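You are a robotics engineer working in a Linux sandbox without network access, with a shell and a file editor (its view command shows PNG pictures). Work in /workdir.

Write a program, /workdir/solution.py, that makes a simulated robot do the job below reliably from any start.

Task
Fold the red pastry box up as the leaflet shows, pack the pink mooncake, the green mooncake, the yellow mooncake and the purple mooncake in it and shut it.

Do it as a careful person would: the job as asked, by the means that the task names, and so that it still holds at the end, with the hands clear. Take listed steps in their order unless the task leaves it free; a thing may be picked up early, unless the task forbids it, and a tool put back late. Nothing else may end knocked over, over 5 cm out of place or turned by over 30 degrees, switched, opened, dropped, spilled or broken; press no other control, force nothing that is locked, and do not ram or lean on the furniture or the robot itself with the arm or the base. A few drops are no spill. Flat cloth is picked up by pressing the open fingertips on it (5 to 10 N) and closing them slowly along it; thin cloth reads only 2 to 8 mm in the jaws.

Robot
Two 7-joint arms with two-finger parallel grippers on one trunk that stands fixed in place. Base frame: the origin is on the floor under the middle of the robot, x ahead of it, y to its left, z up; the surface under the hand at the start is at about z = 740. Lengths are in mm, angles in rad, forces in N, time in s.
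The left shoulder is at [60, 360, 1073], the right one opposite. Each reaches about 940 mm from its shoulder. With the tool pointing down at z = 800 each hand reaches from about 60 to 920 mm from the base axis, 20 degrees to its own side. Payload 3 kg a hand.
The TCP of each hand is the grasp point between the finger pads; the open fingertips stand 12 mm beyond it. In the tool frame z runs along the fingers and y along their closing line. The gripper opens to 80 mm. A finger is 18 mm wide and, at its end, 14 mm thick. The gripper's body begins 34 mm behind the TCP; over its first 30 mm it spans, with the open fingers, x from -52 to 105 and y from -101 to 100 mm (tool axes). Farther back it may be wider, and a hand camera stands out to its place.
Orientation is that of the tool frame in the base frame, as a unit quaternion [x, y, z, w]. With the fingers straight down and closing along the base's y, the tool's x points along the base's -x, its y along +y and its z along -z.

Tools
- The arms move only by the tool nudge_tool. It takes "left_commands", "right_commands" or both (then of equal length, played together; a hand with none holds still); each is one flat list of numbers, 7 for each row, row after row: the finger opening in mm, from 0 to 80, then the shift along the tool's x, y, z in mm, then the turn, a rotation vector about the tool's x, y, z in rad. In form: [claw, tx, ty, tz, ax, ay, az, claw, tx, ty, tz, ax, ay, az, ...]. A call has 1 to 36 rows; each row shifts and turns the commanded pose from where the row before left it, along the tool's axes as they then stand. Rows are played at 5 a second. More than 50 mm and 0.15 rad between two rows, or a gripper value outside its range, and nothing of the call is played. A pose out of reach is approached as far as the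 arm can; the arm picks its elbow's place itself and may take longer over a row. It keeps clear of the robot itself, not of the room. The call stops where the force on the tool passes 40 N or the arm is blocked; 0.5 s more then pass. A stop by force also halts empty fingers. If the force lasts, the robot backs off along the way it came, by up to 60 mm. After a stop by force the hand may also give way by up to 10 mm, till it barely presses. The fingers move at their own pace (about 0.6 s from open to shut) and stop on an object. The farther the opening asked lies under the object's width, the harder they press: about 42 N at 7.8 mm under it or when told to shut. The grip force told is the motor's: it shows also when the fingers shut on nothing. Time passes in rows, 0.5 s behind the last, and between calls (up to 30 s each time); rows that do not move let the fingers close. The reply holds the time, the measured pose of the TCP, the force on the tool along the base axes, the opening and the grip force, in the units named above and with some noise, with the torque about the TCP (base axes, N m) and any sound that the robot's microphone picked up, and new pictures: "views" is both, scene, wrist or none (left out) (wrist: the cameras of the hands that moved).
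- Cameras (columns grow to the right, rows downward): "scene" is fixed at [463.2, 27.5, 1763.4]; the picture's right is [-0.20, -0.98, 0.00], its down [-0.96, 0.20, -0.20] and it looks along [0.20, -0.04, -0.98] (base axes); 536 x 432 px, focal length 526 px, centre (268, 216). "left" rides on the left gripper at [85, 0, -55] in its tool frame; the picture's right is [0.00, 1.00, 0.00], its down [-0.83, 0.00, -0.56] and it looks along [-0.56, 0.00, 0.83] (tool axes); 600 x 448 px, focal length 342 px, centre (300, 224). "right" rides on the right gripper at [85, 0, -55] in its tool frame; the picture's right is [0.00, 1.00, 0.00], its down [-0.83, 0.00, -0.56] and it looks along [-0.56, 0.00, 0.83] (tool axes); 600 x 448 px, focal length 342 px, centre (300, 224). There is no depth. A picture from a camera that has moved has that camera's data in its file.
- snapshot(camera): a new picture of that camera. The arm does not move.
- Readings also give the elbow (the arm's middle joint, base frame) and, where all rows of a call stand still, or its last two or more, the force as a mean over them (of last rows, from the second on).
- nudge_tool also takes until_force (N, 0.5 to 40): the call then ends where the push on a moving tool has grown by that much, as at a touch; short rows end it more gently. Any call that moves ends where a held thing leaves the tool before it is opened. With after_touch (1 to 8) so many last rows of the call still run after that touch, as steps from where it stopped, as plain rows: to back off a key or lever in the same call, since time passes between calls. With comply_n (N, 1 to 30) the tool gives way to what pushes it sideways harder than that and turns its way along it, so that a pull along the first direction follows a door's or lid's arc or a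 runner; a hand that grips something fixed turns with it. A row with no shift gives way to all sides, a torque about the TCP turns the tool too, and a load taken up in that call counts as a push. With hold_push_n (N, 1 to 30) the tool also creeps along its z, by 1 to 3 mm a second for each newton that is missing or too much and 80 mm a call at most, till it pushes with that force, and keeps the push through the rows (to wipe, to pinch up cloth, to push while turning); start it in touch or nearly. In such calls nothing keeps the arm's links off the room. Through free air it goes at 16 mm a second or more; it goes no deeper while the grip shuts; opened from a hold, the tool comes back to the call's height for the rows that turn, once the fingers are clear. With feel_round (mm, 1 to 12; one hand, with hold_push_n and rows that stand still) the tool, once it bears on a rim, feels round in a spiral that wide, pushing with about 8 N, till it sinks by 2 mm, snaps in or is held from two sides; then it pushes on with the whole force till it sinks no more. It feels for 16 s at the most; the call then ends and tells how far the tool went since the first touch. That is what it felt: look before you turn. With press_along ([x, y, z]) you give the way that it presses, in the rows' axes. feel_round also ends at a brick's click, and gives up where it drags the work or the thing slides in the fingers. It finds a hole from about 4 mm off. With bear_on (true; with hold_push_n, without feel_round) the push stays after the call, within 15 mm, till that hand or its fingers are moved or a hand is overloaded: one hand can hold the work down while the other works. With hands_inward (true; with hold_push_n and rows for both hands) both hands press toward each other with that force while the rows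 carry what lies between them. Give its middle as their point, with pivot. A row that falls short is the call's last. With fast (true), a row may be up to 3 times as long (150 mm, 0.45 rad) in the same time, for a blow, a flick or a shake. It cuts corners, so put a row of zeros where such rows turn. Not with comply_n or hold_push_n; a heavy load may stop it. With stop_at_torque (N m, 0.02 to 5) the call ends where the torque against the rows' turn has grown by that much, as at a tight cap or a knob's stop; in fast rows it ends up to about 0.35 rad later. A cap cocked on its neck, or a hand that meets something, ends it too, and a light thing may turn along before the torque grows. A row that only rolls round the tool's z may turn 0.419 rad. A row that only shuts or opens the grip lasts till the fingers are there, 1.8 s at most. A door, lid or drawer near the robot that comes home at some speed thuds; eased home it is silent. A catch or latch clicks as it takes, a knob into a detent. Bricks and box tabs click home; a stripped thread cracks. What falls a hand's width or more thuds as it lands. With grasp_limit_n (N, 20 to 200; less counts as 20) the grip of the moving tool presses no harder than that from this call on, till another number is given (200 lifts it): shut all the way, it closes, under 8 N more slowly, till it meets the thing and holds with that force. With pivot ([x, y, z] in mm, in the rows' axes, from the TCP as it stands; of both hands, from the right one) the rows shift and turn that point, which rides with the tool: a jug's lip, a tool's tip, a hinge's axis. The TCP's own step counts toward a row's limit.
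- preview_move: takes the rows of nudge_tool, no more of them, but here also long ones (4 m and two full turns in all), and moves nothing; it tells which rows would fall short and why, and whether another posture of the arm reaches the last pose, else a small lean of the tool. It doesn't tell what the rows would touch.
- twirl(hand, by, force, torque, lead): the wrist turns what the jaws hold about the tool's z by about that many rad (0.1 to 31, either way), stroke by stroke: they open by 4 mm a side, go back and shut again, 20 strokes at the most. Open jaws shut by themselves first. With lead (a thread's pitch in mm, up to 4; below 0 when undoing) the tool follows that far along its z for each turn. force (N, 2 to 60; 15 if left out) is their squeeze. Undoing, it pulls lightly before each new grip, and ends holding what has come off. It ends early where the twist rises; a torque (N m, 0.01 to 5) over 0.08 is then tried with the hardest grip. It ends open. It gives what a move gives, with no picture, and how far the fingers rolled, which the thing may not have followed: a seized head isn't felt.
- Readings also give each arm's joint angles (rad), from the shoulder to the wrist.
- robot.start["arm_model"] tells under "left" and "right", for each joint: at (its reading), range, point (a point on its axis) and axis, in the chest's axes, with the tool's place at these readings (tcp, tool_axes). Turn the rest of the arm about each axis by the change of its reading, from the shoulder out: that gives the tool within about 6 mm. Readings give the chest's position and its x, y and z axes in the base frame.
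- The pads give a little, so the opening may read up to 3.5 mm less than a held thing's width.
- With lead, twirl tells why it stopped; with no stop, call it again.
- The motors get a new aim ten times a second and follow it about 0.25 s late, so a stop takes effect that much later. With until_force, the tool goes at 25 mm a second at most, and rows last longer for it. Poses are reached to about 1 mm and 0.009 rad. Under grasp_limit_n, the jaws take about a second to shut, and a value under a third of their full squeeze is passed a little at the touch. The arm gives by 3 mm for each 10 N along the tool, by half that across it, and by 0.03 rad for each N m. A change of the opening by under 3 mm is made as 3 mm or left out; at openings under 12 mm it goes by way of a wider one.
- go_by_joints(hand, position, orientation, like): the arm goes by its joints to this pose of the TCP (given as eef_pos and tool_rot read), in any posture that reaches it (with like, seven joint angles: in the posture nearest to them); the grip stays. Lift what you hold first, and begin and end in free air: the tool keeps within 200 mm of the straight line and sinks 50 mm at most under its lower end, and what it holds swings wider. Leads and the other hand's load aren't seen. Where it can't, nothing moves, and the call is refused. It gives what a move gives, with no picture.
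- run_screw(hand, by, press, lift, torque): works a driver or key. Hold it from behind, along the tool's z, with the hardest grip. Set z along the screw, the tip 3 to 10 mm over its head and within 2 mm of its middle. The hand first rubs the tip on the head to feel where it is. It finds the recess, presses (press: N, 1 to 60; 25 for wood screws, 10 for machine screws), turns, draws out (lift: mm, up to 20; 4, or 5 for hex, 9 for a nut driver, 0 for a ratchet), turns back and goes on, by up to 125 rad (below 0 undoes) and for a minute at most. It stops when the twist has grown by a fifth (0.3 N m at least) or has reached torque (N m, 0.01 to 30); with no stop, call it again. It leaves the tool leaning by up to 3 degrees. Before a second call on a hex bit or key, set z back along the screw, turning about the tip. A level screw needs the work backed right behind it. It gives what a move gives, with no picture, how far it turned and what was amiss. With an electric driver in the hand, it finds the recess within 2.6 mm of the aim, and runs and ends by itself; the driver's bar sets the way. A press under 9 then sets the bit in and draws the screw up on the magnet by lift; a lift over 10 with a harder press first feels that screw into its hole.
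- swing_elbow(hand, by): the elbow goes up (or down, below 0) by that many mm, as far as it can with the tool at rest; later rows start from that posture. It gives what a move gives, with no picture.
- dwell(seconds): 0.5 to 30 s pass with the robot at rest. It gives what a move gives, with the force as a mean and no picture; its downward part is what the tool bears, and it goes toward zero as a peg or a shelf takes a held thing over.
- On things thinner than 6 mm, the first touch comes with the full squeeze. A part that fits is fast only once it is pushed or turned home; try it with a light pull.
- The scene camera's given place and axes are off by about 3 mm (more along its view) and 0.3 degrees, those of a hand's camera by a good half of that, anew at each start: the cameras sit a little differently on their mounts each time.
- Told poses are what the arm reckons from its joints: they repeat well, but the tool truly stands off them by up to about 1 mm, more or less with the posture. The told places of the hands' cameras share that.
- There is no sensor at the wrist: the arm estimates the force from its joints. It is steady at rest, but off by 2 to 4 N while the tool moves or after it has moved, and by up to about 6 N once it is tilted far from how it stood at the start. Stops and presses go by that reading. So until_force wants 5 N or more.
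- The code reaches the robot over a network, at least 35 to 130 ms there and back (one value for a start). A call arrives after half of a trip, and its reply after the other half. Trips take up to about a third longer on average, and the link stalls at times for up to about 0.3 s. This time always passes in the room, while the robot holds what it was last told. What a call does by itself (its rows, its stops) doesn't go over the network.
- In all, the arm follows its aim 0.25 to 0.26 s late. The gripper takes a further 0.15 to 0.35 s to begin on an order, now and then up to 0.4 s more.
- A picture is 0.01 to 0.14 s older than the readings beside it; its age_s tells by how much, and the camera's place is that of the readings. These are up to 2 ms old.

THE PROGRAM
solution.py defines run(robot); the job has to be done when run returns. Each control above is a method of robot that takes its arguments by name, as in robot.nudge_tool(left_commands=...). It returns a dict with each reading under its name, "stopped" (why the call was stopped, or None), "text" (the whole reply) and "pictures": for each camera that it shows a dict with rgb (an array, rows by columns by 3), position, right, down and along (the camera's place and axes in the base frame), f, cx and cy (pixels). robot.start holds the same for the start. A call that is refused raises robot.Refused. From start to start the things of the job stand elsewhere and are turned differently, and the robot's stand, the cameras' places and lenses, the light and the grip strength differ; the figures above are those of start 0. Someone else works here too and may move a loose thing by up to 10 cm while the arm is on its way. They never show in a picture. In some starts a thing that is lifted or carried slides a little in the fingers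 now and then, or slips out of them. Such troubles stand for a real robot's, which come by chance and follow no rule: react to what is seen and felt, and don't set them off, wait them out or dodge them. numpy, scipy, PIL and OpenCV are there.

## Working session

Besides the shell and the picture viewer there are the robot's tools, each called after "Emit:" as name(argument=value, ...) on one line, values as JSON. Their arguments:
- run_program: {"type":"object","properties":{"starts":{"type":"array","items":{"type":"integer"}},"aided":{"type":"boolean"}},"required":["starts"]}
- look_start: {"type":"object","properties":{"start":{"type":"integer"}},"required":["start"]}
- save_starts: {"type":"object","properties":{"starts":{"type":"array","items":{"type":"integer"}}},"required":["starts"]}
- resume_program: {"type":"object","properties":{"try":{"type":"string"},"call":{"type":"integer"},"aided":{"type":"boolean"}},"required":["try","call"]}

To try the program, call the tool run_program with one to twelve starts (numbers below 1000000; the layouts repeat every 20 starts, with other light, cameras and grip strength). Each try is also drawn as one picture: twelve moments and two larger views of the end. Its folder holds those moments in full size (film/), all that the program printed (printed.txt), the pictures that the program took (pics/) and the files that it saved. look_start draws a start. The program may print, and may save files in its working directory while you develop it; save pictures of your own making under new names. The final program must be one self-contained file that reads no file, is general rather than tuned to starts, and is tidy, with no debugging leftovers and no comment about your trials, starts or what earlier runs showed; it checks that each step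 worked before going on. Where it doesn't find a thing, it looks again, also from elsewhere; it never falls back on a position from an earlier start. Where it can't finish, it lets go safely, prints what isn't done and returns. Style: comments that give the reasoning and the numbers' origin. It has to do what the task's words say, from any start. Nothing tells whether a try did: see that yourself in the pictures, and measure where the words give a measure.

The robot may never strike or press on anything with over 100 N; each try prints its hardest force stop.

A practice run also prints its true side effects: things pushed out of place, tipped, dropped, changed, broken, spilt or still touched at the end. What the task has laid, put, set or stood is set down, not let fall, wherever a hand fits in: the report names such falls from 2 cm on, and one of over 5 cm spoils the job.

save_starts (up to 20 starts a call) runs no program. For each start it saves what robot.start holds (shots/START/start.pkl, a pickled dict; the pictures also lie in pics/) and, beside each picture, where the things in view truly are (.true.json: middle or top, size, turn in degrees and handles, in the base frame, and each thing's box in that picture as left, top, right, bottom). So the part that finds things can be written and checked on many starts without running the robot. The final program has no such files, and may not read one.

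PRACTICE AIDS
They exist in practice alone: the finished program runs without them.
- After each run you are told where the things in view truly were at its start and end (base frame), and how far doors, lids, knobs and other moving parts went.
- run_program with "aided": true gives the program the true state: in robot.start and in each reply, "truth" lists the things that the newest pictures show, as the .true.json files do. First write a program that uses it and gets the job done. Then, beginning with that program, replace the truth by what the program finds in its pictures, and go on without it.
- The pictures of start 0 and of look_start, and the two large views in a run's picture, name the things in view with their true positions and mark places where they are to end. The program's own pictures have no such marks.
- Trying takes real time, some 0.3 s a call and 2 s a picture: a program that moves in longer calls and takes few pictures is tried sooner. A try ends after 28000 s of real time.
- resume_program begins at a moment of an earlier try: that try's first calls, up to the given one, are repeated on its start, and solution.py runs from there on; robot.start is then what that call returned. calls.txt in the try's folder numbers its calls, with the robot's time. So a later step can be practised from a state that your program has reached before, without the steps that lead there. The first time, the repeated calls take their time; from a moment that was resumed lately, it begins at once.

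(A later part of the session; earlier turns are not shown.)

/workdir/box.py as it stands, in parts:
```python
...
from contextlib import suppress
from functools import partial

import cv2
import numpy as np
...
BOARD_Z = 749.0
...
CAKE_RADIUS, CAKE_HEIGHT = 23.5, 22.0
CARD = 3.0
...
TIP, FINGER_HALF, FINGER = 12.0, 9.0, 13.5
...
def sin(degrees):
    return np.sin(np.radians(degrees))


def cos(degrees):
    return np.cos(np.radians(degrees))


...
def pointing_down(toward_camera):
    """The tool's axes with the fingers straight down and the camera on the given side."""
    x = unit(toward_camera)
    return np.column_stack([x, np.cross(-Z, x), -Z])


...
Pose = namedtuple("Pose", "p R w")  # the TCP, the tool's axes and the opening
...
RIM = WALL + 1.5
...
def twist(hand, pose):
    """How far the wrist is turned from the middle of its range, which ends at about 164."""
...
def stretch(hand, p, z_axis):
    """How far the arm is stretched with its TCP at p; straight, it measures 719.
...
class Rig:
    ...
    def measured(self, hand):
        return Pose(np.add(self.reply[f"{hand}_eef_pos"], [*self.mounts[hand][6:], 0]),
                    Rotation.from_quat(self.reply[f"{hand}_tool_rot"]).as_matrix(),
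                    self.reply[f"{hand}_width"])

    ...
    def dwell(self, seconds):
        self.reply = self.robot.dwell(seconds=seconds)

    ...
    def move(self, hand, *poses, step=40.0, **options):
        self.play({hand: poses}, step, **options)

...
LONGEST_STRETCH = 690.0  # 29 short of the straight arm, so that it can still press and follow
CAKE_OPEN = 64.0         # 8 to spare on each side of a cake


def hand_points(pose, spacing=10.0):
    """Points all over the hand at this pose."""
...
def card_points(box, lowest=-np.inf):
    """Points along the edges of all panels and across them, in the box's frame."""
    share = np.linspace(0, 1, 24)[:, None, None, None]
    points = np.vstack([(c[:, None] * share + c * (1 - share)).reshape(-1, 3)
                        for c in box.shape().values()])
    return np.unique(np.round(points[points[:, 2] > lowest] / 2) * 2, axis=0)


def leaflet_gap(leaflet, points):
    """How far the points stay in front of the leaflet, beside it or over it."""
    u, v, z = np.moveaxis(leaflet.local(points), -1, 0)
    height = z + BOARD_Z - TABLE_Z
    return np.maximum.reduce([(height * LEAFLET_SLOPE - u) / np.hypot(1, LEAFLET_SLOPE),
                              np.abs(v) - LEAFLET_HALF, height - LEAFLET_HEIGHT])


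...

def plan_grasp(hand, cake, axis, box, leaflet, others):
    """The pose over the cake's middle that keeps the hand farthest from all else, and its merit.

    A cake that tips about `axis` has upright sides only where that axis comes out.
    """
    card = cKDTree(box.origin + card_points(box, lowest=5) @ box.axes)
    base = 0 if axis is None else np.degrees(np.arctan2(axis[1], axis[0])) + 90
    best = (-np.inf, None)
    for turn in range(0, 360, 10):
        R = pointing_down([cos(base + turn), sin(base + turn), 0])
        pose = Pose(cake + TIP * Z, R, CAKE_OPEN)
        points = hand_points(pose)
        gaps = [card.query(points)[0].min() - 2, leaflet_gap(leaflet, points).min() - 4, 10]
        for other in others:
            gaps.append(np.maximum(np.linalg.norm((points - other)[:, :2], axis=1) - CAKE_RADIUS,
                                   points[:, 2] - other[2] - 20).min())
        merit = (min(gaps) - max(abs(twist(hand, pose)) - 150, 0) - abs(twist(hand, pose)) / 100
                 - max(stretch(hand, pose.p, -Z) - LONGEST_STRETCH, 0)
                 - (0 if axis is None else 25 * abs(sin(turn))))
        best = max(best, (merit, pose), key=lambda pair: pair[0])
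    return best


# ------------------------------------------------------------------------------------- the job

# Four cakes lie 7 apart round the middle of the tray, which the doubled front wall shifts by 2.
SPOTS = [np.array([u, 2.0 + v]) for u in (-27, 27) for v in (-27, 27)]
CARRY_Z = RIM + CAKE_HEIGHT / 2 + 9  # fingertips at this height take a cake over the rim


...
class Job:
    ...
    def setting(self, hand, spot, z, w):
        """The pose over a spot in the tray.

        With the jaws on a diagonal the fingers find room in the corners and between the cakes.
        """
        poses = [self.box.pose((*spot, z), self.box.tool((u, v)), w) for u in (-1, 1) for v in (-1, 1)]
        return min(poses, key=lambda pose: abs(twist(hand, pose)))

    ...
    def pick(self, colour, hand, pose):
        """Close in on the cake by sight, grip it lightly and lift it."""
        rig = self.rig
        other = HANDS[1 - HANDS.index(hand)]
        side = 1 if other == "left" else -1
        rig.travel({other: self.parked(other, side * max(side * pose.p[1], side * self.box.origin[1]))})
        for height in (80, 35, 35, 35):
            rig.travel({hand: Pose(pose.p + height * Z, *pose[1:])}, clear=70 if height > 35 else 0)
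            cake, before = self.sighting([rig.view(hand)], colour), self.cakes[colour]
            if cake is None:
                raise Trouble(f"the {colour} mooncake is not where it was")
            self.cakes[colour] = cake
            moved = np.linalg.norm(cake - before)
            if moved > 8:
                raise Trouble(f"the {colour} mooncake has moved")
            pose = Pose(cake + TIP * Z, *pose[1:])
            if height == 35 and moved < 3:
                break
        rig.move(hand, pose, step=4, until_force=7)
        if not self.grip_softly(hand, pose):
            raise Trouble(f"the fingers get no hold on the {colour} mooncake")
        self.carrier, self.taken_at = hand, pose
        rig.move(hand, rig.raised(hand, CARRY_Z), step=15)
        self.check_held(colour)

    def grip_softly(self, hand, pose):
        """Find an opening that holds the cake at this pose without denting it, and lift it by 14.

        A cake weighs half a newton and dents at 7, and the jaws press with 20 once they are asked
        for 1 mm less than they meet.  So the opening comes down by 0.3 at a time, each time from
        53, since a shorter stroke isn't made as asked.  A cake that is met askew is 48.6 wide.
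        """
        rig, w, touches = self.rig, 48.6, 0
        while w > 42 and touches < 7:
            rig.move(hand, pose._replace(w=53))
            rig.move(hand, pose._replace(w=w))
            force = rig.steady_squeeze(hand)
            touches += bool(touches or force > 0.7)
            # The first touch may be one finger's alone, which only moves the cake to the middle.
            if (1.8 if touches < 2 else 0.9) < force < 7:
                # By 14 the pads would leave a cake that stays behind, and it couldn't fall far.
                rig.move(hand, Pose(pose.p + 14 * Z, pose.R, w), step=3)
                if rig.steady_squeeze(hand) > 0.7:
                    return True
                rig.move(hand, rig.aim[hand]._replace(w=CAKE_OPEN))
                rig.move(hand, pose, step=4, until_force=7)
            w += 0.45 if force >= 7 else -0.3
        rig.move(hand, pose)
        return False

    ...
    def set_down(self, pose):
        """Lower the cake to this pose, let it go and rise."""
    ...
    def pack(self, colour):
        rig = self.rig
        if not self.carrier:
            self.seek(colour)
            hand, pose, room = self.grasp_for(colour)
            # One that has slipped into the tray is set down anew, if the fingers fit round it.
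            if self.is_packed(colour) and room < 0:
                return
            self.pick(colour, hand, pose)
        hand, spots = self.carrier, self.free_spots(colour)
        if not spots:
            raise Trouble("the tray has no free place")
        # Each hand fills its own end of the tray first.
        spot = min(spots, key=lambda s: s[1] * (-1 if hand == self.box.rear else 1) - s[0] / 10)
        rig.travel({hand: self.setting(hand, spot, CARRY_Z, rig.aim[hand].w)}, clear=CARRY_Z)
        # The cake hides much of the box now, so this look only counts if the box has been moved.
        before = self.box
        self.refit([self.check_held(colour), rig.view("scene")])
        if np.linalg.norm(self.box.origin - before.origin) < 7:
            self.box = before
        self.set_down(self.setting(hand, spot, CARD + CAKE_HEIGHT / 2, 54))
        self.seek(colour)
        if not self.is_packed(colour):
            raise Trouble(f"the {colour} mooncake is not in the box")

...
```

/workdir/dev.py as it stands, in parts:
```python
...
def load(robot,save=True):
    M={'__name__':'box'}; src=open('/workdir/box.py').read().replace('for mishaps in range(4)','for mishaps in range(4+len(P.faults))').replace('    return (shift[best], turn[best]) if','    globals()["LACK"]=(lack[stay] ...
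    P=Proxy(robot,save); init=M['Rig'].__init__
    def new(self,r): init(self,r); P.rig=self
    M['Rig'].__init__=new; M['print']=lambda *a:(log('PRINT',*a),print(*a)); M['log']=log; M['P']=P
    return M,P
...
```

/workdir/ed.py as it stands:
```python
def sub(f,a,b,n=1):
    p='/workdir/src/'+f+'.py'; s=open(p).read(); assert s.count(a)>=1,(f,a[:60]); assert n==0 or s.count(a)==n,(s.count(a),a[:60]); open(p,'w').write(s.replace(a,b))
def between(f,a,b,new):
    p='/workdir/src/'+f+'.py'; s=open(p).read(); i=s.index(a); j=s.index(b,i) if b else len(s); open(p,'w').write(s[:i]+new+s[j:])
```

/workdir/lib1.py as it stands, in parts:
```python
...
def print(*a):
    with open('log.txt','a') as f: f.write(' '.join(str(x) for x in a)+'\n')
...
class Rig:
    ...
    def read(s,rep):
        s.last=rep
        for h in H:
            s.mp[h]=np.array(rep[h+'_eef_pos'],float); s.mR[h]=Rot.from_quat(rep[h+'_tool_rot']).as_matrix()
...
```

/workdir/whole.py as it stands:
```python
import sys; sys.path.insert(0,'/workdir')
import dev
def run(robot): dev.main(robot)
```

View /workdir/v/a.png

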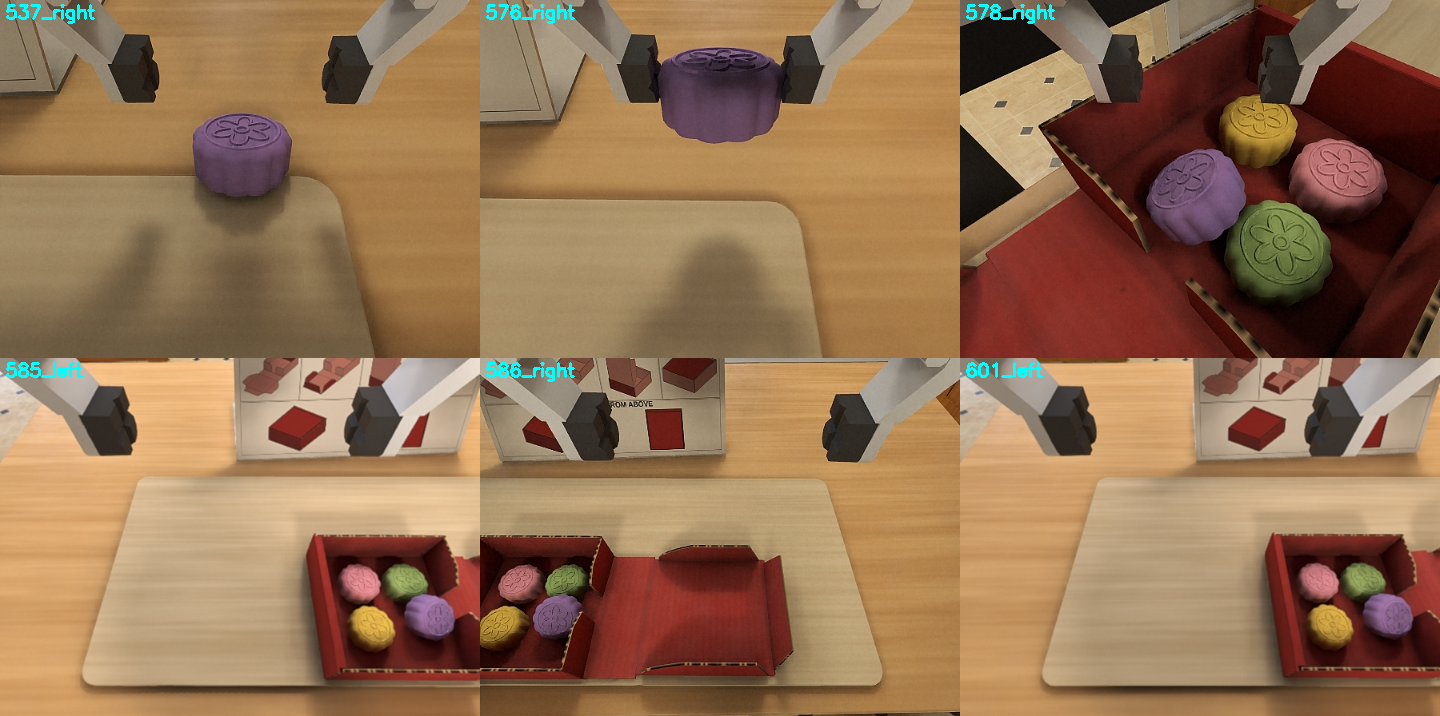

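```bash
cd /workdir && cp solution.py final_100.py && cat runs/100_start211/pics/578_right.json; echo; cat > solution.py <<'E'
import json, numpy as np
M={'__name__':'box'}; exec(open('/workdir/box.py').read(),M)
def run(robot):
    rig=M['Rig'](robot); Pose=M['Pose']; Z=M['Z']
    def tell(tag):
        r=rig.reply; c=[t for t in r.get('truth') or [] if t['name']=='purple mooncake']
        print(tag,'t',r['t'],'w',r['right_width'],'grip',r['right_grasp_force'],'tcp',np.round(r['right_eef_pos']),'cake',[(np.round(t['centre'],1),t['tilt']) for t in c],r['stopped'],r.get('heard'))
    for _ in range(3): rig.dwell(0.5); tell('still')
    J=json.load(open('/workdir/runs/100_start211/pics/578_right.json'))
    y=np.array(J['right']); d=np.array(J['down']); a=np.array(J['along'])
    x=-.83*d-.56*a; x/=np.linalg.norm(x); R=M['pointing_down'](x*[1,1,0]); p=np.array(J['position'])-R@[85,0,-55]
    w=rig.measured('right').w
    print('goal',p,'turn',np.degrees(M['turn_between'](rig.aim['right'].R,R)))
E
grep -h "grip_softly\|pick\b\|travel<pack\|set_down" runs/099_start141/log.txt | grep " w[0-9]" | cut -c1-130 | head -60
```

```text
{"position": [547.3, 122.4, 890.6], "right": [-0.7295, -0.684, -0.0003], "down": [-0.567, 0.6045, 0.5597], "along": [-0.3826, 0.4085, -0.8287], "f": 341.5, "cx": 300.0, "cy": 224.0, "age_s": 0.079}
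332 grip_softly<pick:1408 t659 l e0,1,0 F0,0,-1 w46.9/0.7 | 
341 grip_softly<pick:1408 t668 l e0,1,0 F0,0,-1 w46.2/1.7 | 
346 grip_softly<pick:1408 t674 l e0,1,0 F0,0,-1 w45.1/4.9 | 
350 grip_softly<pick:1414 t678 l e0,1,0 F0,1,-2 w45.1/4.7 | pi=525,448,774,t0
354 pick<pack:1395 t683 l e0,1,0 F0,-1,-1 w45.1/4.4 | pi=525,448,824,t0
356 travel<pack:655 t686 l e1,0,-1 F0,0,-2 w45.1/4.8 | pi=558,225,823,t0
359 set_down<pack:1438 t688 l e0,0,1 F0,-1,-2 w45.1/5.1 | pi=557,225,774,t0
360 set_down<pack:1439 t690 l e0,0,1 F0,1,-2 w45.1/5.4 | pi=557,225,763,t0
390 grip_softly<pick:1408 t729 r e-1,-1,0 F-1,0,1 w46.4/1.5 | 
402 grip_softly<pick:1408 t743 r e-1,-1,0 F-1,0,1 w45.9/1.4 | 
406 grip_softly<pick:1414 t748 r e-1,-1,0 F0,-2,-1 w45.9/1.7 | gr=560,-279,774,t0
410 pick<pack:1395 t752 r e-1,-1,1 F-1,3,-1 w45.9/1.6 | gr=560,-279,825,t0
412 travel<pack:655 t757 r e0,-1,-2 F0,0,-3 w45.9/1.4 | gr=556,169,822,t0
415 set_down<pack:1438 t759 r e0,0,1 F-1,-1,-2 w45.9/1.9 | gr=556,170,775,t0
416 set_down<pack:1439 t761 r e0,-1,1 F-2,-1,2 w45.9/1.9 | gr=556,169,764,t0
446 grip_softly<pick:1408 t802 l e1,1,1 F0,-1,0 w46.2/0.7 | 
456 grip_softly<pick:1408 t813 l e1,1,1 F0,-1,0 w46.1/1.8 | 
460 grip_softly<pick:1414 t817 l e1,1,0 F0,-1,-3 w46.1/1.7 | ye=782,358,770,t12
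464 pick<pack:1395 t822 l e0,1,0 F0,0,-2 w46.1/1.6 | ye=782,358,824,t12
466 travel<pack:655 t826 l e1,0,0 F0,0,-2 w46.1/2.0 | ye=503,225,824,t12
469 set_down<pack:1438 t828 l e1,1,0 F0,0,-1 w46.1/1.4 | ye=503,225,773,t12
470 set_down<pack:1439 t829 l e1,1,0 F0,1,0 w45.9/1.7 | ye=504,225,763,t0
512 grip_softly<pick:1408 t886 r e0,-1,0 F-1,1,0 w45.6/1.2 | 
516 grip_softly<pick:1414 t890 r e0,-1,1 F0,0,-1 w45.6/1.2 | pu=707,-256,774,t0
520 pick<pack:1395 t895 r e0,-1,0 F0,0,0 w45.6/1.6 | pu=707,-256,823,t0
522 travel<pack:655 t900 r e2,1,-1 F0,-1,-3 w45.6/1.3 | pu=505,170,822,t0
525 set_down<pack:1438 t902 r e-1,-1,0 F-2,0,0 w45.6/1.4 | pu=503,168,772,t0
526 set_down<pack:1439 t904 r e0,-1,1 F0,-2,2 w45.6/1.2 | pu=503,169,763,t0
```

```bash
cd /workdir && cat >> solution.py <<'E'
    a=rig.aim['right']._replace(w=W); roll=np.radians(M['twist']('right',Pose(p,R,0))-M['twist']('right',a)); print('roll',np.degrees(roll))
    rig.aim['right']=a
    for k in np.linspace(0,1,13)[1:]:
        rig.move('right',Pose(a.p+(p-a.p)*k,M['turned'](Z*roll*k)@a.R,W),step=30); tell('k%.2f'%k)
E
sed -i 's/^def run(robot):/def run(robot):\n    W=float(open("\/workdir\/W.txt").read())/' solution.py
# the commanded opening: 48.6 less 0.3 for each try
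sed -n '488,524p' runs/100_start211/calls.txt | grep -c nudge; python3 -c "print(48.6-0.3*10)" ; echo 45.6 > W.txt
```

```text
25
45.6
```

Emit:
resume_program(try="100_start211", call=525, aided=true)

```text
start 211: the program ran to its end; ended at 963 s after 15 calls; force stops 0; side effects: mooncake purple is still touched; picture: runs/101_start211/film.png
truly, at the start (base frame, mm): red pastry box middle [592.0, 276.0, 750.0], turned 179.0 degrees; pink mooncake middle [494.0, 531.0, 760.0], turned -163.0 degrees; red pastry box inside top [592.0, 274.0, 752.0], turned 179.0 degrees; green mooncake middle [595.0, -204.0, 759.0], turned 23.0 degrees; yellow mooncake middle [735.0, 465.0, 760.0], turned -164.0 degrees; purple mooncake middle [749.0, -154.0, 759.0], turned 172.0 degrees; red pastry box right front ear middle [490.0, 385.0, 750.0], turned to -0.0 degrees (shut 90.0, open 0.0); red pastry box right side middle [489.0, 277.0, 750.0], turned to -0.0 degrees (shut 90.0, open 0.0); red pastry box lid flap middle [587.0, -34.0, 750.0], turned to 0.0 degrees (shut 90.0, open 0.0); red pastry box right lid wing middle [496.0, 62.0, 750.0], turned to 0.0 degrees (shut 90.0, open 0.0); red pastry box lid middle [588.0, 64.0, 750.0], turned to 0.0 degrees (shut 90.0, open 0.0); red pastry box front wall middle [593.0, 384.0, 750.0], turned to -0.0 degrees (shut 90.0, open 0.0); red pastry box wall top middle [594.0, 414.0, 750.0], turned to 0.0 degrees (shut 90.0, open 0.0); red pastry box right back ear middle [487.0, 170.0, 750.0], turned to 0.0 degrees (shut 90.0, open 0.0); red pastry box inner wall middle [594.0, 443.0, 750.0], turned to 0.0 degrees (shut 90.0, open 0.0); red pastry box left lid wing middle [681.0, 59.0, 750.0], turned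 to 0.0 degrees (shut 90.0, open 0.0)
truly, at the end (base frame, mm): red pastry box middle [514.0, 213.0, 750.0], turned 179.0 degrees; pink mooncake middle [544.0, 238.0, 763.0], turned 170.0 degrees; red pastry box inside top [514.0, 212.0, 752.0], turned 179.0 degrees; green mooncake middle [544.0, 180.0, 763.0], turned 78.0 degrees; yellow mooncake middle [489.0, 238.0, 763.0], turned -170.0 degrees; purple mooncake middle [490.0, 190.0, 812.0], turned -94.0 degrees; red pastry box right back ear middle [466.0, 138.0, 777.0], turned to 92.9 degrees (shut 90.0, open 0.0); red pastry box right side middle [438.0, 215.0, 777.0], turned to 90.5 degrees (shut 90.0, open 0.0); red pastry box left back ear middle [559.0, 135.0, 776.0], turned to 92.0 degrees (shut 90.0, open 0.0); red pastry box wall top middle [516.0, 292.0, 804.0], turned to 90.3 degrees (shut 90.0, open 0.0); red pastry box left side middle [590.0, 212.0, 777.0], turned to 91.4 degrees (shut 90.0, open 0.0); red pastry box back wall middle [512.0, 105.0, 750.0], turned to 0.0 degrees (shut 90.0, open 0.0); red pastry box inner wall middle [516.0, 288.0, 777.0], turned to 89.0 degrees (shut 90.0, open 0.0); red pastry box right front ear middle [469.0, 293.0, 777.0], turned to 89.6 degrees (shut 90.0, open 0.0); red pastry box front wall middle [516.0, 295.0, 777.0], turned to 89.5 degrees (shut 90.0, open 0.0); maple pastry board middle [591.0, 182.0, 744.0], turned -91.0 degrees
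truly, parts that move: red pastry box right front ear turns from 90 (shut) to 0 (open) degrees: -0 at the start, -60.4 to 143.3 on the way, 89.6 at the end; red pastry box right side turns from 90 (shut) to 0 (open) degrees: -0 at the start, -0 to 157.7 on the way, 90.5 at the end; red pastry box lid flap turns from 90 (shut) to 0 (open) degrees: 0 at the start, -0.1 to 127.9 on the way, 72.4 at the end; red pastry box right lid wing turns from 90 (shut) to 0 (open) degrees: 0 at the start, 0 to 161 on the way, 94.3 at the end; red pastry box lid turns from 90 (shut) to 0 (open) degrees: 0 at the start, -3.3 to 0.8 on the way, -0 at the end; red pastry box front wall turns from 90 (shut) to 0 (open) degrees: -0 at the start, -0.2 to 90.7 on the way, 89.5 at the end; red pastry box wall top turns from 90 (shut) to 0 (open) degrees: 0 at the start, -0.1 to 97.7 on the way, 90.3 at the end; red pastry box right back ear turns from 90 (shut) to 0 (open) degrees: 0 at the start, -60.7 to 160.2 on the way, 92.9 at the end
still t 947.6 w 45.8 grip 1.6 tcp [ 750. -154.  836.] cake [(array([ 753., -154.,  822.]), 19)] None None
still t 948.8 w 45.8 grip 1.5 tcp [ 750. -154.  836.] cake [(array([ 753., -154.,  822.]), 19)] None None
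still t 949.9 w 45.8 grip 1.5 tcp [ 750. -154.  836.] cake [(array([ 753., -154.,  822.]), 19)] None None
goal [489.16378705 184.4095214  835.6       ] turn [   0.40048071   -0.1734964  -133.84056342]
roll 98.73297907316689
k0.08 t 951.0 w 45.8 grip 1.4 tcp [ 728. -125.  835.] cake [(array([ 732., -125.,  822.]), 18)] None None
k0.17 t 952.0 w 45.8 grip 1.1 tcp [707. -97. 835.] cake [(array([710., -96., 822.]), 18)] None None
k0.25 t 953.0 w 45.8 grip 1.4 tcp [686. -69. 835.] cake [(array([689., -67., 822.]), 18)] None None
k0.33 t 954.1 w 45.8 grip 1.6 tcp [664. -41. 835.] cake [(array([667., -39., 822.]), 18)] None None
k0.42 t 955.1 w 45.8 grip 2.2 tcp [642. -13. 835.] cake [(array([645., -11., 821.]), 19)] None None
k0.50 t 956.2 w 45.8 grip 2.2 tcp [620.  16. 835.] cake [(array([623.,  18., 822.]), 18)] None None
k0.58 t 957.2 w 45.8 grip 1.4 tcp [599.  44. 835.] cake [(array([601.,  48., 817.]), 17)] None None
k0.67 t 958.2 w 45.8 grip 2.4 tcp [578.  72. 835.] cake [(array([580.,  75., 817.]), 17)] None None
k0.75 t 959.3 w 45.8 grip 1.5 tcp [556. 101. 835.] cake [(array([557., 105., 817.]), 17)] None None
k0.83 t 960.3 w 45.8 grip 2.3 tcp [534. 129. 835.] cake [(array([535., 133., 817.]), 18)] None None
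k0.92 t 961.4 w 45.6 grip 1.1 tcp [512. 158. 835.] cake [(array([513., 162., 813.]), 16)] None None
k1.00 t 962.4 w 45.6 grip 1.0 tcp [491. 186. 835.] cake [(array([490., 190., 812.]), 16)] None None
```

```bash
cd /workdir && grep -l "not in the hand" runs/*/printed.txt; python3 - <<'E'
import glob,re
# cake height after the lift and after the carry, from the logged truth
n=0
for f in sorted(glob.glob('runs/0[6-9]*/log.txt')):
    z=None
    for l in open(f):
        m=re.search(r'\| .*?(pi|gr|ye|pu)=(-?\d+),(-?\d+),(\d+),t(\d+)',l)
        if ' pick<pack' in l and m and int(m[4])>800: z=(m[1],int(m[2]),int(m[3]),int(m[4]),int(m[5]))
        elif 'travel<pack' in l and m and z:
            n+=1
            if abs(z[3]-int(m[4]))>3 or z[3]<821: print(f[5:17],z,m.groups(),re.search(r'w[\d.]+/[\d.]+',l))
            z=None
print(n,'carries')
E
```

```text
runs/071_start4/printed.txt
runs/075_start111/printed.txt
runs/075_start117/printed.txt
runs/076_start111/printed.txt
runs/076_start112/printed.txt
runs/076_start117/printed.txt
runs/100_start211/printed.txt
071_start4/l ('pi', 586, 376, 823, 13) ('pi', '588', '281', '760', '0') None
076_start111 ('gr', 595, -212, 815, 15) ('gr', '548', '175', '817', '13') <re.Match object; span=(42, 51), match='w44.8/3.9'>
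150 carries
```

```bash
cd /workdir && python3 - <<'E'
import glob,re
for f in sorted(glob.glob('runs/0[6-9]*/log.txt')):
    z=None
    for l in open(f):
        m=re.search(r'\| .*?(pi|gr|ye|pu)=(-?\d+),(-?\d+),(\d+),t(\d+)',l)
        if ' pick<pack' in l and m and int(m[4])>800: z=(m[1],int(m[4]),int(m[5]))
        elif 'travel<pack' in l and m and z:
            g=re.search(r'w[\d.]+/[\d.]+',l)
            if z[2]>=4: print(f[5:17],z,m.groups()[3:],g and g[0])
            z=None
E
grep -h "not in the hand" runs/07*/printed.txt; grep -B12 "not in the hand" runs/076_start11[27]/log.txt | cut -c18-150
```

```text
071_start1/l ('ye', 824, 12) ('823', '12') w45.1/3.7
071_start2/l ('pi', 823, 14) ('822', '14') w45.9/2.1
071_start2/l ('ye', 823, 14) ('823', '13') w46.2/1.4
071_start4/l ('pi', 823, 13) ('760', '0') None
074_start13/ ('ye', 822, 14) ('822', '14') w44.8/4.9
074_start8/l ('ye', 822, 17) ('823', '17') w44.6/5.0
074_start8/l ('pu', 823, 13) ('823', '13') w44.6/5.2
076_start111 ('gr', 815, 15) ('817', '13') w44.8/3.9
076_start111 ('pu', 823, 19) ('824', '18') w44.8/4.1
076_start112 ('pi', 823, 15) ('824', '15') w46.1/2.1
076_start112 ('ye', 823, 16) ('822', '16') w45.0/2.0
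076_start115 ('gr', 823, 17) ('824', '17') w44.9/4.7
076_start115 ('pu', 822, 17) ('823', '17') w43.5/5.0
076_start117 ('pi', 823, 13) ('823', '13') w45.6/2.4
082_start110 ('pi', 823, 17) ('823', '17') w45.0/2.1
082_start111 ('gr', 823, 17) ('823', '18') w45.6/1.9
082_start111 ('pu', 822, 18) ('822', '18') w44.8/2.1
082_start112 ('pi', 823, 15) ('823', '15') w46.1/2.6
082_start117 ('pi', 823, 14) ('823', '14') w46.2/2.0
092_start123 ('gr', 822, 14) ('825', '15') w46.1/1.3
092_start123 ('pu', 822, 18) ('822', '18') w44.9/5.0
092_start130 ('pi', 823, 18) ('823', '18') w45.6/1.2
092_start132 ('pi', 823, 15) ('824', '15') w46.4/1.8
092_start132 ('ye', 823, 17) ('824', '17') w45.1/5.2
092_start133 ('ye', 822, 13) ('822', '13') w45.1/5.4
092_start137 ('pi', 823, 14) ('823', '14') w44.6/4.9
097_start153 ('ye', 821, 13) ('820', '12') w46.2/1.7
099_start141 ('ye', 824, 12) ('824', '12') w46.1/2.0
099_start142 ('pi', 823, 14) ('822', '14') w46.5/1.7
099_start142 ('ye', 823, 14) ('824', '14') w46.2/0.9
099_start144 ('pi', 823, 13) ('823', '13') w46.0/1.4
099_start148 ('ye', 824, 17) ('825', '17') w46.0/1.1
099_start148 ('pu', 823, 13) ('823', '13') w44.9/4.5
packing the pink mooncake: the pink mooncake is not in the hand
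packing the purple mooncake: the purple mooncake is not in the hand
packing the purple mooncake: the purple mooncake is not in the hand
packing the green mooncake: the green mooncake is not in the hand
packing the green mooncake: the green mooncake is not in the hand
packing the green mooncake: the green mooncake is not in the hand
packing the green mooncake: the green mooncake is not in the hand
packing the pink mooncake: the pink mooncake is not in the hand
packing the green mooncake: the green mooncake is not in the hand
packing the green mooncake: the green mooncake is not in the hand
packing the green mooncake: the green mooncake is not in the hand
packing the green mooncake: the green mooncake is not in the hand
packing the purple mooncake: the purple mooncake is not in the hand
packing the pink mooncake: the pink mooncake is not in the hand
/log.txt-448 travel<pick:623 t814 l e0,-1,2 F0,0,1 stops so far=1, the hardest at 40 N | 
/log.txt-449 travel<pick:624 t815 l e0,-1,2 F1,0,-1 stops so far=1, the hardest at 40 N | 
/log.txt-450 pick<pack:1257 t0 left | 
/log.txt-451 travel<pick:623 t817 l e-1,0,0 F0,0,0 stops so far=1, the hardest at 40 N | 
/log.txt-452 travel<pick:624 t818 l e-1,0,0 F0,1,0 stops so far=1, the hardest at 40 N | 
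/log.txt-453 pick<pack:1257 t0 left | 
/log.txt-454 pick<pack:1267 t820 l e-1,-1,-1 F0,0,1 stops so far=1, the hardest at 40 N | 
/log.txt-455 pick<pack:1271 t822 l e-1,-1,0 F0,0,1 stops so far=1, the hardest at 40 N | 
/log.txt-456 pick<pack:1272 t823 l e-1,-1,0 F0,0,1 w42.5/19.8 stops so far=1, the hardest at 40 N | 
/log.txt-457 pick<pack:1275 t825 l e-1,-1,0 F0,-1,0 w42.5/19.7 stops so far=1, the hardest at 40 N | pu=635,0,766,t0
/log.txt-458 pick<pack:1283 t826 l e-1,0,0 F0,0,-1 stops so far=1, the hardest at 40 N | pu=635,0,760,t0
/log.txt-459 check_held<pick:1289 t0 left | 
/log.txt:PRINT packing the purple mooncake: the purple mooncake is not in the hand

/log.txt-314 travel<pick:623 t585 l e1,1,0 F0,1,0 | 
/log.txt-315 travel<pick:624 t586 l e1,1,0 F0,1,0 | 
/log.txt-316 pick<pack:1257 t0 left | 
/log.txt-317 travel<pick:623 t588 l e1,1,0 F0,1,0 | 
/log.txt-318 travel<pick:624 t588 l e0,1,0 F1,1,0 | 
/log.txt-319 pick<pack:1257 t0 left | 
/log.txt-320 pick<pack:1267 t591 l e0,0,0 F-1,2,1 | 
/log.txt-321 pick<pack:1271 t592 l e0,0,0 F0,2,1 | 
/log.txt-322 pick<pack:1272 t594 l e0,0,0 F0,2,1 w42.4/19.3 | 
/log.txt-323 pick<pack:1275 t596 l e1,0,0 F-1,0,-1 w42.6/20.2 | 
/log.txt-324 pick<pack:1283 t597 l e0,1,0 F0,1,-2 | 
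/log.txt-325 check_held<pick:1289 t0 left | 
/log.txt:PRINT packing the pink mooncake: the pink mooncake is not in the hand
```

```bash
cd /workdir && cp -r src src_100 && python3 - <<'E'
from ed import *
between('d_plan','def plan_grasp(',None,'''def plan_grasp(hand, cake, axis, box, leaflet, others):
    """The pose round the cake that keeps the hand farthest from all else, and its merit.

    A cake that tips about `axis` has upright sides only where that axis comes out.
    """
    card = cKDTree(box.origin + card_points(box, lowest=5) @ box.axes)
    base = 0 if axis is None else np.degrees(np.arctan2(axis[1], axis[0])) + 90
    # Tips that reach below the cake's middle keep it even if it slides a little, so that is worth
    # 4 of room.  They stay 4.5 over the board, on which card may lie.
    deep = np.clip(cake[2] - BOARD_Z - 4.5, 0, DEEP_GRIP)
    best = (-np.inf, None)
    for turn, depth in product(range(0, 360, 10), (0, deep)):
        R = pointing_down([cos(base + turn), sin(base + turn), 0])
        pose = Pose(cake + (TIP - depth) * Z, R, CAKE_OPEN)
        points = hand_points(pose)
        gaps = [card.query(points)[0].min() - 2, leaflet_gap(leaflet, points).min() - 4, 10]
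        for other in others:
            gaps.append(np.maximum(np.linalg.norm((points - other)[:, :2], axis=1) - CAKE_RADIUS,
                                   points[:, 2] - other[2] - 20).min())
        merit = (min(gaps) + (depth if min(gaps) > 3 else -depth)
                 - max(abs(twist(hand, pose)) - 150, 0) - abs(twist(hand, pose)) / 100
                 - max(stretch(hand, pose.p, -Z) - LONGEST_STRETCH, 0)
                 - (0 if axis is None else 25 * abs(sin(turn))))
        best = max(best, (merit, pose), key=lambda pair: pair[0])
    return best


''')
sub('d_plan','''    # Tips that reach below the cake's middle keep it even if it slides a little, so that is worth
    # 4 of room.  They stay 4.5 over the board, on which card may lie.
''','''    # Tips that reach below the cake's middle keep it even if it slides a little, so they do where
    # the hand has room.  They stay 4.5 over the board, on which card may lie.
''')
sub('d_plan','''CAKE_OPEN = 64.0         # 8 to spare on each side of a cake
''','''CAKE_OPEN = 64.0         # 8 to spare on each side of a cake
DEEP_GRIP = 4.5          # tips this far below a cake's middle can bring it within 3 of the tray's floor
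''')
sub('a_model','from functools import partial\n','from functools import partial\nfrom itertools import product\n')
sub('e_job','''CARRY_Z = RIM + CAKE_HEIGHT / 2 + 9  # fingertips at this height take a cake over the rim
''','''# Fingertips at this height take a cake over the rim, even one that hangs askew and has slid.
CARRY_Z = RIM + CAKE_HEIGHT / 2 + 13
# The palm, 46 over the fingertips, is wider than the tray and would meet its rim 2 lower.
LOWEST_IN_TRAY = 12.5
''')
sub('f_pack','''            pose = Pose(cake + TIP * Z, *pose[1:])
''','''            pose = pose._replace(p=pose.p + cake - before)
''')
sub('f_pack','and lift it by 14.','and lift it by 19.')
sub('f_pack','# By 14 the pads','# By 19 the pads')
sub('f_pack','pose.p + 14 * Z','pose.p + 19 * Z')
sub('f_pack','''        self.set_down(self.setting(hand, spot, CARD + CAKE_HEIGHT / 2, 54))
''','''        depth = self.cakes[colour][2] + TIP - self.taken_at.p[2]
        self.set_down(self.setting(hand, spot, max(CARD + CAKE_HEIGHT / 2 - depth, LOWEST_IN_TRAY), 54))
''')
E
./mk; grep -n "self.cakes\[colour\]\|cakes.update" box.py; tail -c 300 src/d_plan.py | cat -A | tail -5; head -3 src/f_pack.py | cat -A; tail -3 src/e_job.py | cat -A
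```

```text
973:        self.cakes.update(seen)
1371:                and np.abs(self.box.local(self.cakes[colour])[:2]).max() < SIDE_U - CAKE_RADIUS)
1393:        cake = self.cakes[colour]
1411:            cake, before = self.sighting([rig.view(hand)], colour), self.cakes[colour]
1414:            self.cakes[colour] = cake
1494:        depth = self.cakes[colour][2] + TIP - self.taken_at.p[2]
                 - (0 if axis is None else 25 * abs(sin(turn))))$
        best = max(best, (merit, pose), key=lambda pair: pair[0])$
    return best$
$
$
    # --- packing$
$
    def is_packed(self, colour):$
                return self.expect({"flap": 74})$
        raise Trouble("the flap does not stay up")$
$
```

```bash
cd /workdir && cp whole.py solution.py
```

```text
(no output)
```

Emit:
run_program(starts=[211,148,132,130], aided=true)

```text
start 211: the program ran to its end; ended at 1066 s after 577 calls; force stops 0; side effects: none; picture: runs/102_start211/film.png
truly, at the start (base frame, mm): red pastry box middle [592.0, 276.0, 750.0], turned 179.0 degrees; pink mooncake middle [494.0, 531.0, 760.0], turned -163.0 degrees; red pastry box inside top [592.0, 274.0, 752.0], turned 179.0 degrees; green mooncake middle [595.0, -204.0, 759.0], turned 23.0 degrees; yellow mooncake middle [735.0, 465.0, 760.0], turned -164.0 degrees; purple mooncake middle [749.0, -154.0, 759.0], turned 172.0 degrees; red pastry box right front ear middle [490.0, 385.0, 750.0], turned to -0.0 degrees (shut 90.0, open 0.0); red pastry box right side middle [489.0, 277.0, 750.0], turned to -0.0 degrees (shut 90.0, open 0.0); red pastry box lid flap middle [587.0, -34.0, 750.0], turned to 0.0 degrees (shut 90.0, open 0.0); red pastry box right lid wing middle [496.0, 62.0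, 750.0], turned to 0.0 degrees (shut 90.0, open 0.0); red pastry box lid middle [588.0, 64.0, 750.0], turned to 0.0 degrees (shut 90.0, open 0.0); red pastry box front wall middle [593.0, 384.0, 750.0], turned to -0.0 degrees (shut 90.0, open 0.0); red pastry box wall top middle [594.0, 414.0, 750.0], turned to 0.0 degrees (shut 90.0, open 0.0); red pastry box right back ear middle [487.0, 170.0, 750.0], turned to 0.0 degrees (shut 90.0, open 0.0); red pastry box inner wall middle [594.0, 443.0, 750.0], turned to 0.0 degrees (shut 90.0, open 0.0); red pastry box left lid wing middle [681.0, 59.0, 750.0], turned to 0.0 degrees (shut 90.0, open 0.0)
truly, at the end (base frame, mm): red pastry box middle [532.0, 204.0, 750.0], turned 179.0 degrees; red pastry box wall top middle [533.0, 282.0, 804.0], turned to 90.4 degrees (shut 90.0, open 0.0); red pastry box front wall middle [533.0, 286.0, 777.0], turned to 89.5 degrees (shut 90.0, open 0.0); red pastry box inner wall middle [533.0, 278.0, 777.0], turned to 88.9 degrees (shut 90.0, open 0.0); red pastry box lid flap middle [533.0, 274.0, 776.0], turned to 85.6 degrees (shut 90.0, open 0.0); red pastry box lid middle [532.0, 197.0, 801.0], turned to 94.2 degrees (shut 90.0, open 0.0); red pastry box right lid wing middle [460.0, 201.0, 780.0], turned to 89.8 degrees (shut 90.0, open 0.0); red pastry box right side middle [455.0, 205.0, 777.0], turned to 90.2 degrees (shut 90.0, open 0.0); red pastry box left lid wing middle [602.0, 198.0, 780.0], turned to 95.8 degrees (shut 90.0, open 0.0); red pastry box left side middle [608.0, 202.0, 777.0], turned to 91.4 degrees (shut 90.0, open 0.0); maple pastry board middle [590.0, 182.0, 744.0], turned -91.0 degrees; red pastry box back wall middle [530.0, 121.0, 777.0], turned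 to 87.8 degrees (shut 90.0, open 0.0); pastry box leaflet middle [906.0, 183.0, 873.0], turned -88.0 degrees
truly, parts that move: red pastry box right front ear turns from 90 (shut) to 0 (open) degrees: -0 at the start, -52.1 to 143.9 on the way, 89.6 at the end; red pastry box right side turns from 90 (shut) to 0 (open) degrees: -0 at the start, -0 to 155.3 on the way, 90.2 at the end; red pastry box lid flap turns from 90 (shut) to 0 (open) degrees: 0 at the start, -0.1 to 127.4 on the way, 85.6 at the end; red pastry box right lid wing turns from 90 (shut) to 0 (open) degrees: 0 at the start, 0 to 162.3 on the way, 89.8 at the end; red pastry box lid turns from 90 (shut) to 0 (open) degrees: 0 at the start, -4.6 to 94.2 on the way, 94.2 at the end; red pastry box front wall turns from 90 (shut) to 0 (open) degrees: -0 at the start, -1.9 to 90.7 on the way, 89.5 at the end; red pastry box wall top turns from 90 (shut) to 0 (open) degrees: 0 at the start, -0.1 to 97.9 on the way, 90.4 at the end; red pastry box right back ear turns from 90 (shut) to 0 (open) degrees: 0 at the start, -52.5 to 159.9 on the way, 90.7 at the end

start 148: the program ran to its end; ended at 999 s after 564 calls; force stops 0; side effects: none; picture: runs/102_start148/film.png
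truly, at the start (base frame, mm): red pastry box middle [600.0, 194.0, 750.0], turned 180.0 degrees; pink mooncake middle [533.0, 462.0, 760.0], turned 48.0 degrees; red pastry box inside top [600.0, 192.0, 752.0], turned 180.0 degrees; green mooncake middle [529.0, -209.0, 760.0], turned -76.0 degrees; yellow mooncake middle [767.0, 422.0, 758.0], turned 95.0 degrees; purple mooncake middle [778.0, -201.0, 756.0], turned -165.0 degrees; red pastry box right front ear middle [497.0, 301.0, 750.0], turned to -0.0 degrees (shut 90.0, open 0.0); red pastry box right side middle [497.0, 194.0, 750.0], turned to -0.0 degrees (shut 90.0, open 0.0); red pastry box wall top middle [600.0, 332.0, 750.0], turned to 0.0 degrees (shut 90.0, open 0.0); red pastry box front wall middle [600.0, 302.0, 750.0], turned to -0.0 degrees (shut 90.0, open 0.0); red pastry box inner wall middle [600.0, 361.0, 750.0], turned to 0.0 degrees (shut 90.0, open 0.0); red pastry box lid flap middle [600.0, -116.0, 750.0], turned to 0.0 degrees (shut 90.0, open 0.0); red pastry box left lid wing middle [692.0, -21.0, 750.0], turned to 0.0 degrees (shut 90.0, open 0.0); red pastry box lid middle [600.0, -18.0, 750.0], turned to 0.0 degrees (shut 90.0, open 0.0); red pastry box right back ear middle [497.0, 86.0, 750.0], turned to 0.0 degrees (shut 90.0, open 0.0); red pastry box left front ear middle [703.0, 301.0, 750.0], turned to -0.0 degrees (shut 90.0, open 0.0)
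truly, at the end (base frame, mm): red pastry box wall top middle [580.0, 237.0, 804.0], turned to 90.3 degrees (shut 90.0, open 0.0); red pastry box front wall middle [580.0, 241.0, 777.0], turned to 89.5 degrees (shut 90.0, open 0.0); red pastry box inner wall middle [580.0, 234.0, 777.0], turned to 89.0 degrees (shut 90.0, open 0.0); red pastry box lid flap middle [580.0, 229.0, 777.0], turned to 86.3 degrees (shut 90.0, open 0.0); red pastry box lid middle [581.0, 152.0, 801.0], turned to 93.5 degrees (shut 90.0, open 0.0); red pastry box right lid wing middle [509.0, 154.0, 781.0], turned to 90.2 degrees (shut 90.0, open 0.0); red pastry box right side middle [504.0, 158.0, 777.0], turned to 90.3 degrees (shut 90.0, open 0.0); red pastry box left lid wing middle [651.0, 155.0, 781.0], turned to 95.4 degrees (shut 90.0, open 0.0); red pastry box left side middle [656.0, 159.0, 777.0], turned to 91.4 degrees (shut 90.0, open 0.0); red pastry box back wall middle [581.0, 76.0, 777.0], turned to 88.0 degrees (shut 90.0, open 0.0); maple pastry board middle [601.0, 99.0, 744.0], turned -90.0 degrees; pastry box leaflet middle [924.0, 110.0, 873.0], turned -91.0 degrees
truly, parts that move: red pastry box right front ear turns from 90 (shut) to 0 (open) degrees: -0 at the start, -44.9 to 143.4 on the way, 89.6 at the end; red pastry box right side turns from 90 (shut) to 0 (open) degrees: -0 at the start, -0 to 153.2 on the way, 90.3 at the end; red pastry box wall top turns from 90 (shut) to 0 (open) degrees: 0 at the start, -0.1 to 97.8 on the way, 90.3 at the end; red pastry box front wall turns from 90 (shut) to 0 (open) degrees: -0 at the start, -0.5 to 90.7 on the way, 89.5 at the end; red pastry box inner wall turns from 90 (shut) to 0 (open) degrees: 0 at the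 start, 0 to 109.8 on the way, 89 at the end; red pastry box lid flap turns from 90 (shut) to 0 (open) degrees: 0 at the start, -0.1 to 131 on the way, 86.3 at the end; red pastry box left lid wing turns from 90 (shut) to 0 (open) degrees: 0 at the start, 0 to 163.2 on the way, 95.4 at the end; red pastry box lid turns from 90 (shut) to 0 (open) degrees: 0 at the start, -8 to 93.5 on the way, 93.5 at the end

start 132: the program ran to its end; ended at 952 s after 550 calls; force stops 0; side effects: none; picture: runs/102_start132/film.png
truly, at the start (base frame, mm): red pastry box middle [480.0, 186.0, 750.0], turned 180.0 degrees; pink mooncake middle [455.0, 484.0, 757.0], turned -133.0 degrees; red pastry box inside top [480.0, 184.0, 752.0], turned 180.0 degrees; green mooncake middle [387.0, -182.0, 760.0], turned 68.0 degrees; yellow mooncake middle [649.0, 396.0, 758.0], turned 156.0 degrees; purple mooncake middle [635.0, 1.0, 760.0], turned 177.0 degrees; red pastry box inner wall middle [481.0, 354.0, 750.0], turned to 0.0 degrees (shut 90.0, open 0.0); red pastry box wall top middle [481.0, 324.0, 750.0], turned to -0.0 degrees (shut 90.0, open 0.0); red pastry box front wall middle [480.0, 294.0, 750.0], turned to -0.0 degrees (shut 90.0, open 0.0); red pastry box left front ear middle [583.0, 293.0, 750.0], turned to -0.0 degrees (shut 90.0, open 0.0); red pastry box right front ear middle [377.0, 294.0, 750.0], turned to -0.0 degrees (shut 90.0, open 0.0); red pastry box right lid wing middle [386.0, -28.0, 750.0], turned to 0.0 degrees (shut 90.0, open 0.0); red pastry box lid middle [478.0, -25.0, 750.0], turned to 0.0 degrees (shut 90.0, open 0.0); red pastry box lid flap middle [477.0, -123.0, 750.0], turned to 0.0 degrees (shut 90.0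, open 0.0); red pastry box left side middle [583.0, 185.0, 750.0], turned to -0.0 degrees (shut 90.0, open 0.0); red pastry box right back ear middle [376.0, 79.0, 750.0], turned to 0.0 degrees (shut 90.0, open 0.0)
truly, at the end (base frame, mm): red pastry box wall top middle [493.0, 239.0, 804.0], turned to 90.4 degrees (shut 90.0, open 0.0); red pastry box front wall middle [493.0, 242.0, 777.0], turned to 89.5 degrees (shut 90.0, open 0.0); red pastry box inner wall middle [493.0, 235.0, 777.0], turned to 88.8 degrees (shut 90.0, open 0.0); red pastry box lid flap middle [493.0, 230.0, 775.0], turned to 85.3 degrees (shut 90.0, open 0.0); red pastry box lid middle [492.0, 153.0, 800.0], turned to 94.5 degrees (shut 90.0, open 0.0); red pastry box right lid wing middle [421.0, 156.0, 780.0], turned to 90.7 degrees (shut 90.0, open 0.0); red pastry box right side middle [416.0, 160.0, 777.0], turned to 90.1 degrees (shut 90.0, open 0.0); red pastry box left lid wing middle [562.0, 155.0, 780.0], turned to 96.0 degrees (shut 90.0, open 0.0); red pastry box left side middle [569.0, 160.0, 777.0], turned to 90.5 degrees (shut 90.0, open 0.0); red pastry box back wall middle [492.0, 77.0, 777.0], turned to 87.9 degrees (shut 90.0, open 0.0); maple pastry board middle [479.0, 92.0, 744.0], turned -90.0 degrees; pastry box leaflet middle [852.0, 158.0, 873.0], turned -97.0 degrees
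truly, parts that move: red pastry box inner wall turns from 90 (shut) to 0 (open) degrees: 0 at the start, 0 to 110.8 on the way, 88.8 at the end; red pastry box wall top turns from 90 (shut) to 0 (open) degrees: -0 at the start, -0 to 97.9 on the way, 90.4 at the end; red pastry box front wall turns from 90 (shut) to 0 (open) degrees: -0 at the start, -0.3 to 90.6 on the way, 89.5 at the end; red pastry box left front ear turns from 90 (shut) to 0 (open) degrees: -0 at the start, -17 to 142.9 on the way, 89.6 at the end; red pastry box right front ear turns from 90 (shut) to 0 (open) degrees: -0 at the start, -51.5 to 144.2 on the way, 89.6 at the end; red pastry box right lid wing turns from 90 (shut) to 0 (open) degrees: 0 at the start, 0 to 161.9 on the way, 90.7 at the end; red pastry box lid turns from 90 (shut) to 0 (open) degrees: 0 at the start, -8.7 to 94.5 on the way, 94.5 at the end; red pastry box lid flap turns from 90 (shut) to 0 (open) degrees: 0 at the start, -0.1 to 130.2 on the way, 85.3 at the end

start 130: the program ran to its end; ended at 1048 s after 562 calls; force stops 0; side effects: none; picture: runs/102_start130/film.png
truly, at the start (base frame, mm): red pastry box middle [514.0, 243.0, 750.0], turned 179.0 degrees; pink mooncake middle [430.0, 537.0, 759.0], turned 33.0 degrees; red pastry box inside top [514.0, 241.0, 752.0], turned 179.0 degrees; green mooncake middle [442.0, -214.0, 760.0], turned 21.0 degrees; yellow mooncake middle [674.0, 424.0, 760.0], turned 56.0 degrees; purple mooncake middle [571.0, -209.0, 760.0], turned 93.0 degrees; red pastry box lid flap middle [509.0, -67.0, 750.0], turned to 0.0 degrees (shut 90.0, open 0.0); red pastry box lid middle [511.0, 32.0, 750.0], turned to 0.0 degrees (shut 90.0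, open 0.0); red pastry box right lid wing middle [418.0, 30.0, 750.0], turned to 0.0 degrees (shut 90.0, open 0.0); red pastry box inner wall middle [517.0, 410.0, 750.0], turned to 0.0 degrees (shut 90.0, open 0.0); red pastry box wall top middle [517.0, 381.0, 750.0], turned to 0.0 degrees (shut 90.0, open 0.0); red pastry box left lid wing middle [603.0, 27.0, 750.0], turned to 0.0 degrees (shut 90.0, open 0.0); red pastry box front wall middle [516.0, 351.0, 750.0], turned to -0.0 degrees (shut 90.0, open 0.0); red pastry box right front ear middle [413.0, 352.0, 750.0], turned to -0.0 degrees (shut 90.0, open 0.0); red pastry box back wall middle [513.0, 135.0, 750.0], turned to -0.0 degrees (shut 90.0, open 0.0); red pastry box left front ear middle [619.0, 349.0, 750.0], turned to -0.0 degrees (shut 90.0, open 0.0)
truly, at the end (base frame, mm): red pastry box wall top middle [477.0, 314.0, 804.0], turned to 90.2 degrees (shut 90.0, open 0.0); red pastry box front wall middle [476.0, 318.0, 777.0], turned to 89.5 degrees (shut 90.0, open 0.0); red pastry box inner wall middle [477.0, 310.0, 777.0], turned to 89.0 degrees (shut 90.0, open 0.0); red pastry box lid flap middle [477.0, 306.0, 775.0], turned to 85.4 degrees (shut 90.0, open 0.0); red pastry box lid middle [481.0, 229.0, 800.0], turned to 94.4 degrees (shut 90.0, open 0.0); red pastry box right lid wing middle [410.0, 227.0, 780.0], turned to 90.3 degrees (shut 90.0, open 0.0); red pastry box right side middle [405.0, 231.0, 777.0], turned to 90.3 degrees (shut 90.0, open 0.0); red pastry box left lid wing middle [551.0, 236.0, 780.0], turned to 95.4 degrees (shut 90.0, open 0.0); red pastry box left side middle [557.0, 240.0, 777.0], turned to 91.4 degrees (shut 90.0, open 0.0); red pastry box back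 wall middle [486.0, 153.0, 777.0], turned to 88.0 degrees (shut 90.0, open 0.0); maple pastry board middle [513.0, 149.0, 744.0], turned -91.0 degrees; pastry box leaflet middle [818.0, 152.0, 873.0], turned -89.0 degrees
truly, parts that move: red pastry box lid flap turns from 90 (shut) to 0 (open) degrees: 0 at the start, -0.1 to 129.4 on the way, 85.4 at the end; red pastry box lid turns from 90 (shut) to 0 (open) degrees: 0 at the start, -7.3 to 94.4 on the way, 94.4 at the end; red pastry box right lid wing turns from 90 (shut) to 0 (open) degrees: 0 at the start, 0 to 162.6 on the way, 90.3 at the end; red pastry box inner wall turns from 90 (shut) to 0 (open) degrees: 0 at the start, 0 to 110 on the way, 89 at the end; red pastry box wall top turns from 90 (shut) to 0 (open) degrees: 0 at the start, -0.1 to 97.6 on the way, 90.2 at the end; red pastry box left lid wing turns from 90 (shut) to 0 (open) degrees: 0 at the start, 0 to 162.7 on the way, 95.4 at the end; red pastry box front wall turns from 90 (shut) to 0 (open) degrees: -0 at the start, -1.7 to 90.6 on the way, 89.5 at the end; red pastry box right front ear turns from 90 (shut) to 0 (open) degrees: -0 at the start, -51.1 to 144.4 on the way, 89.6 at the end
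```

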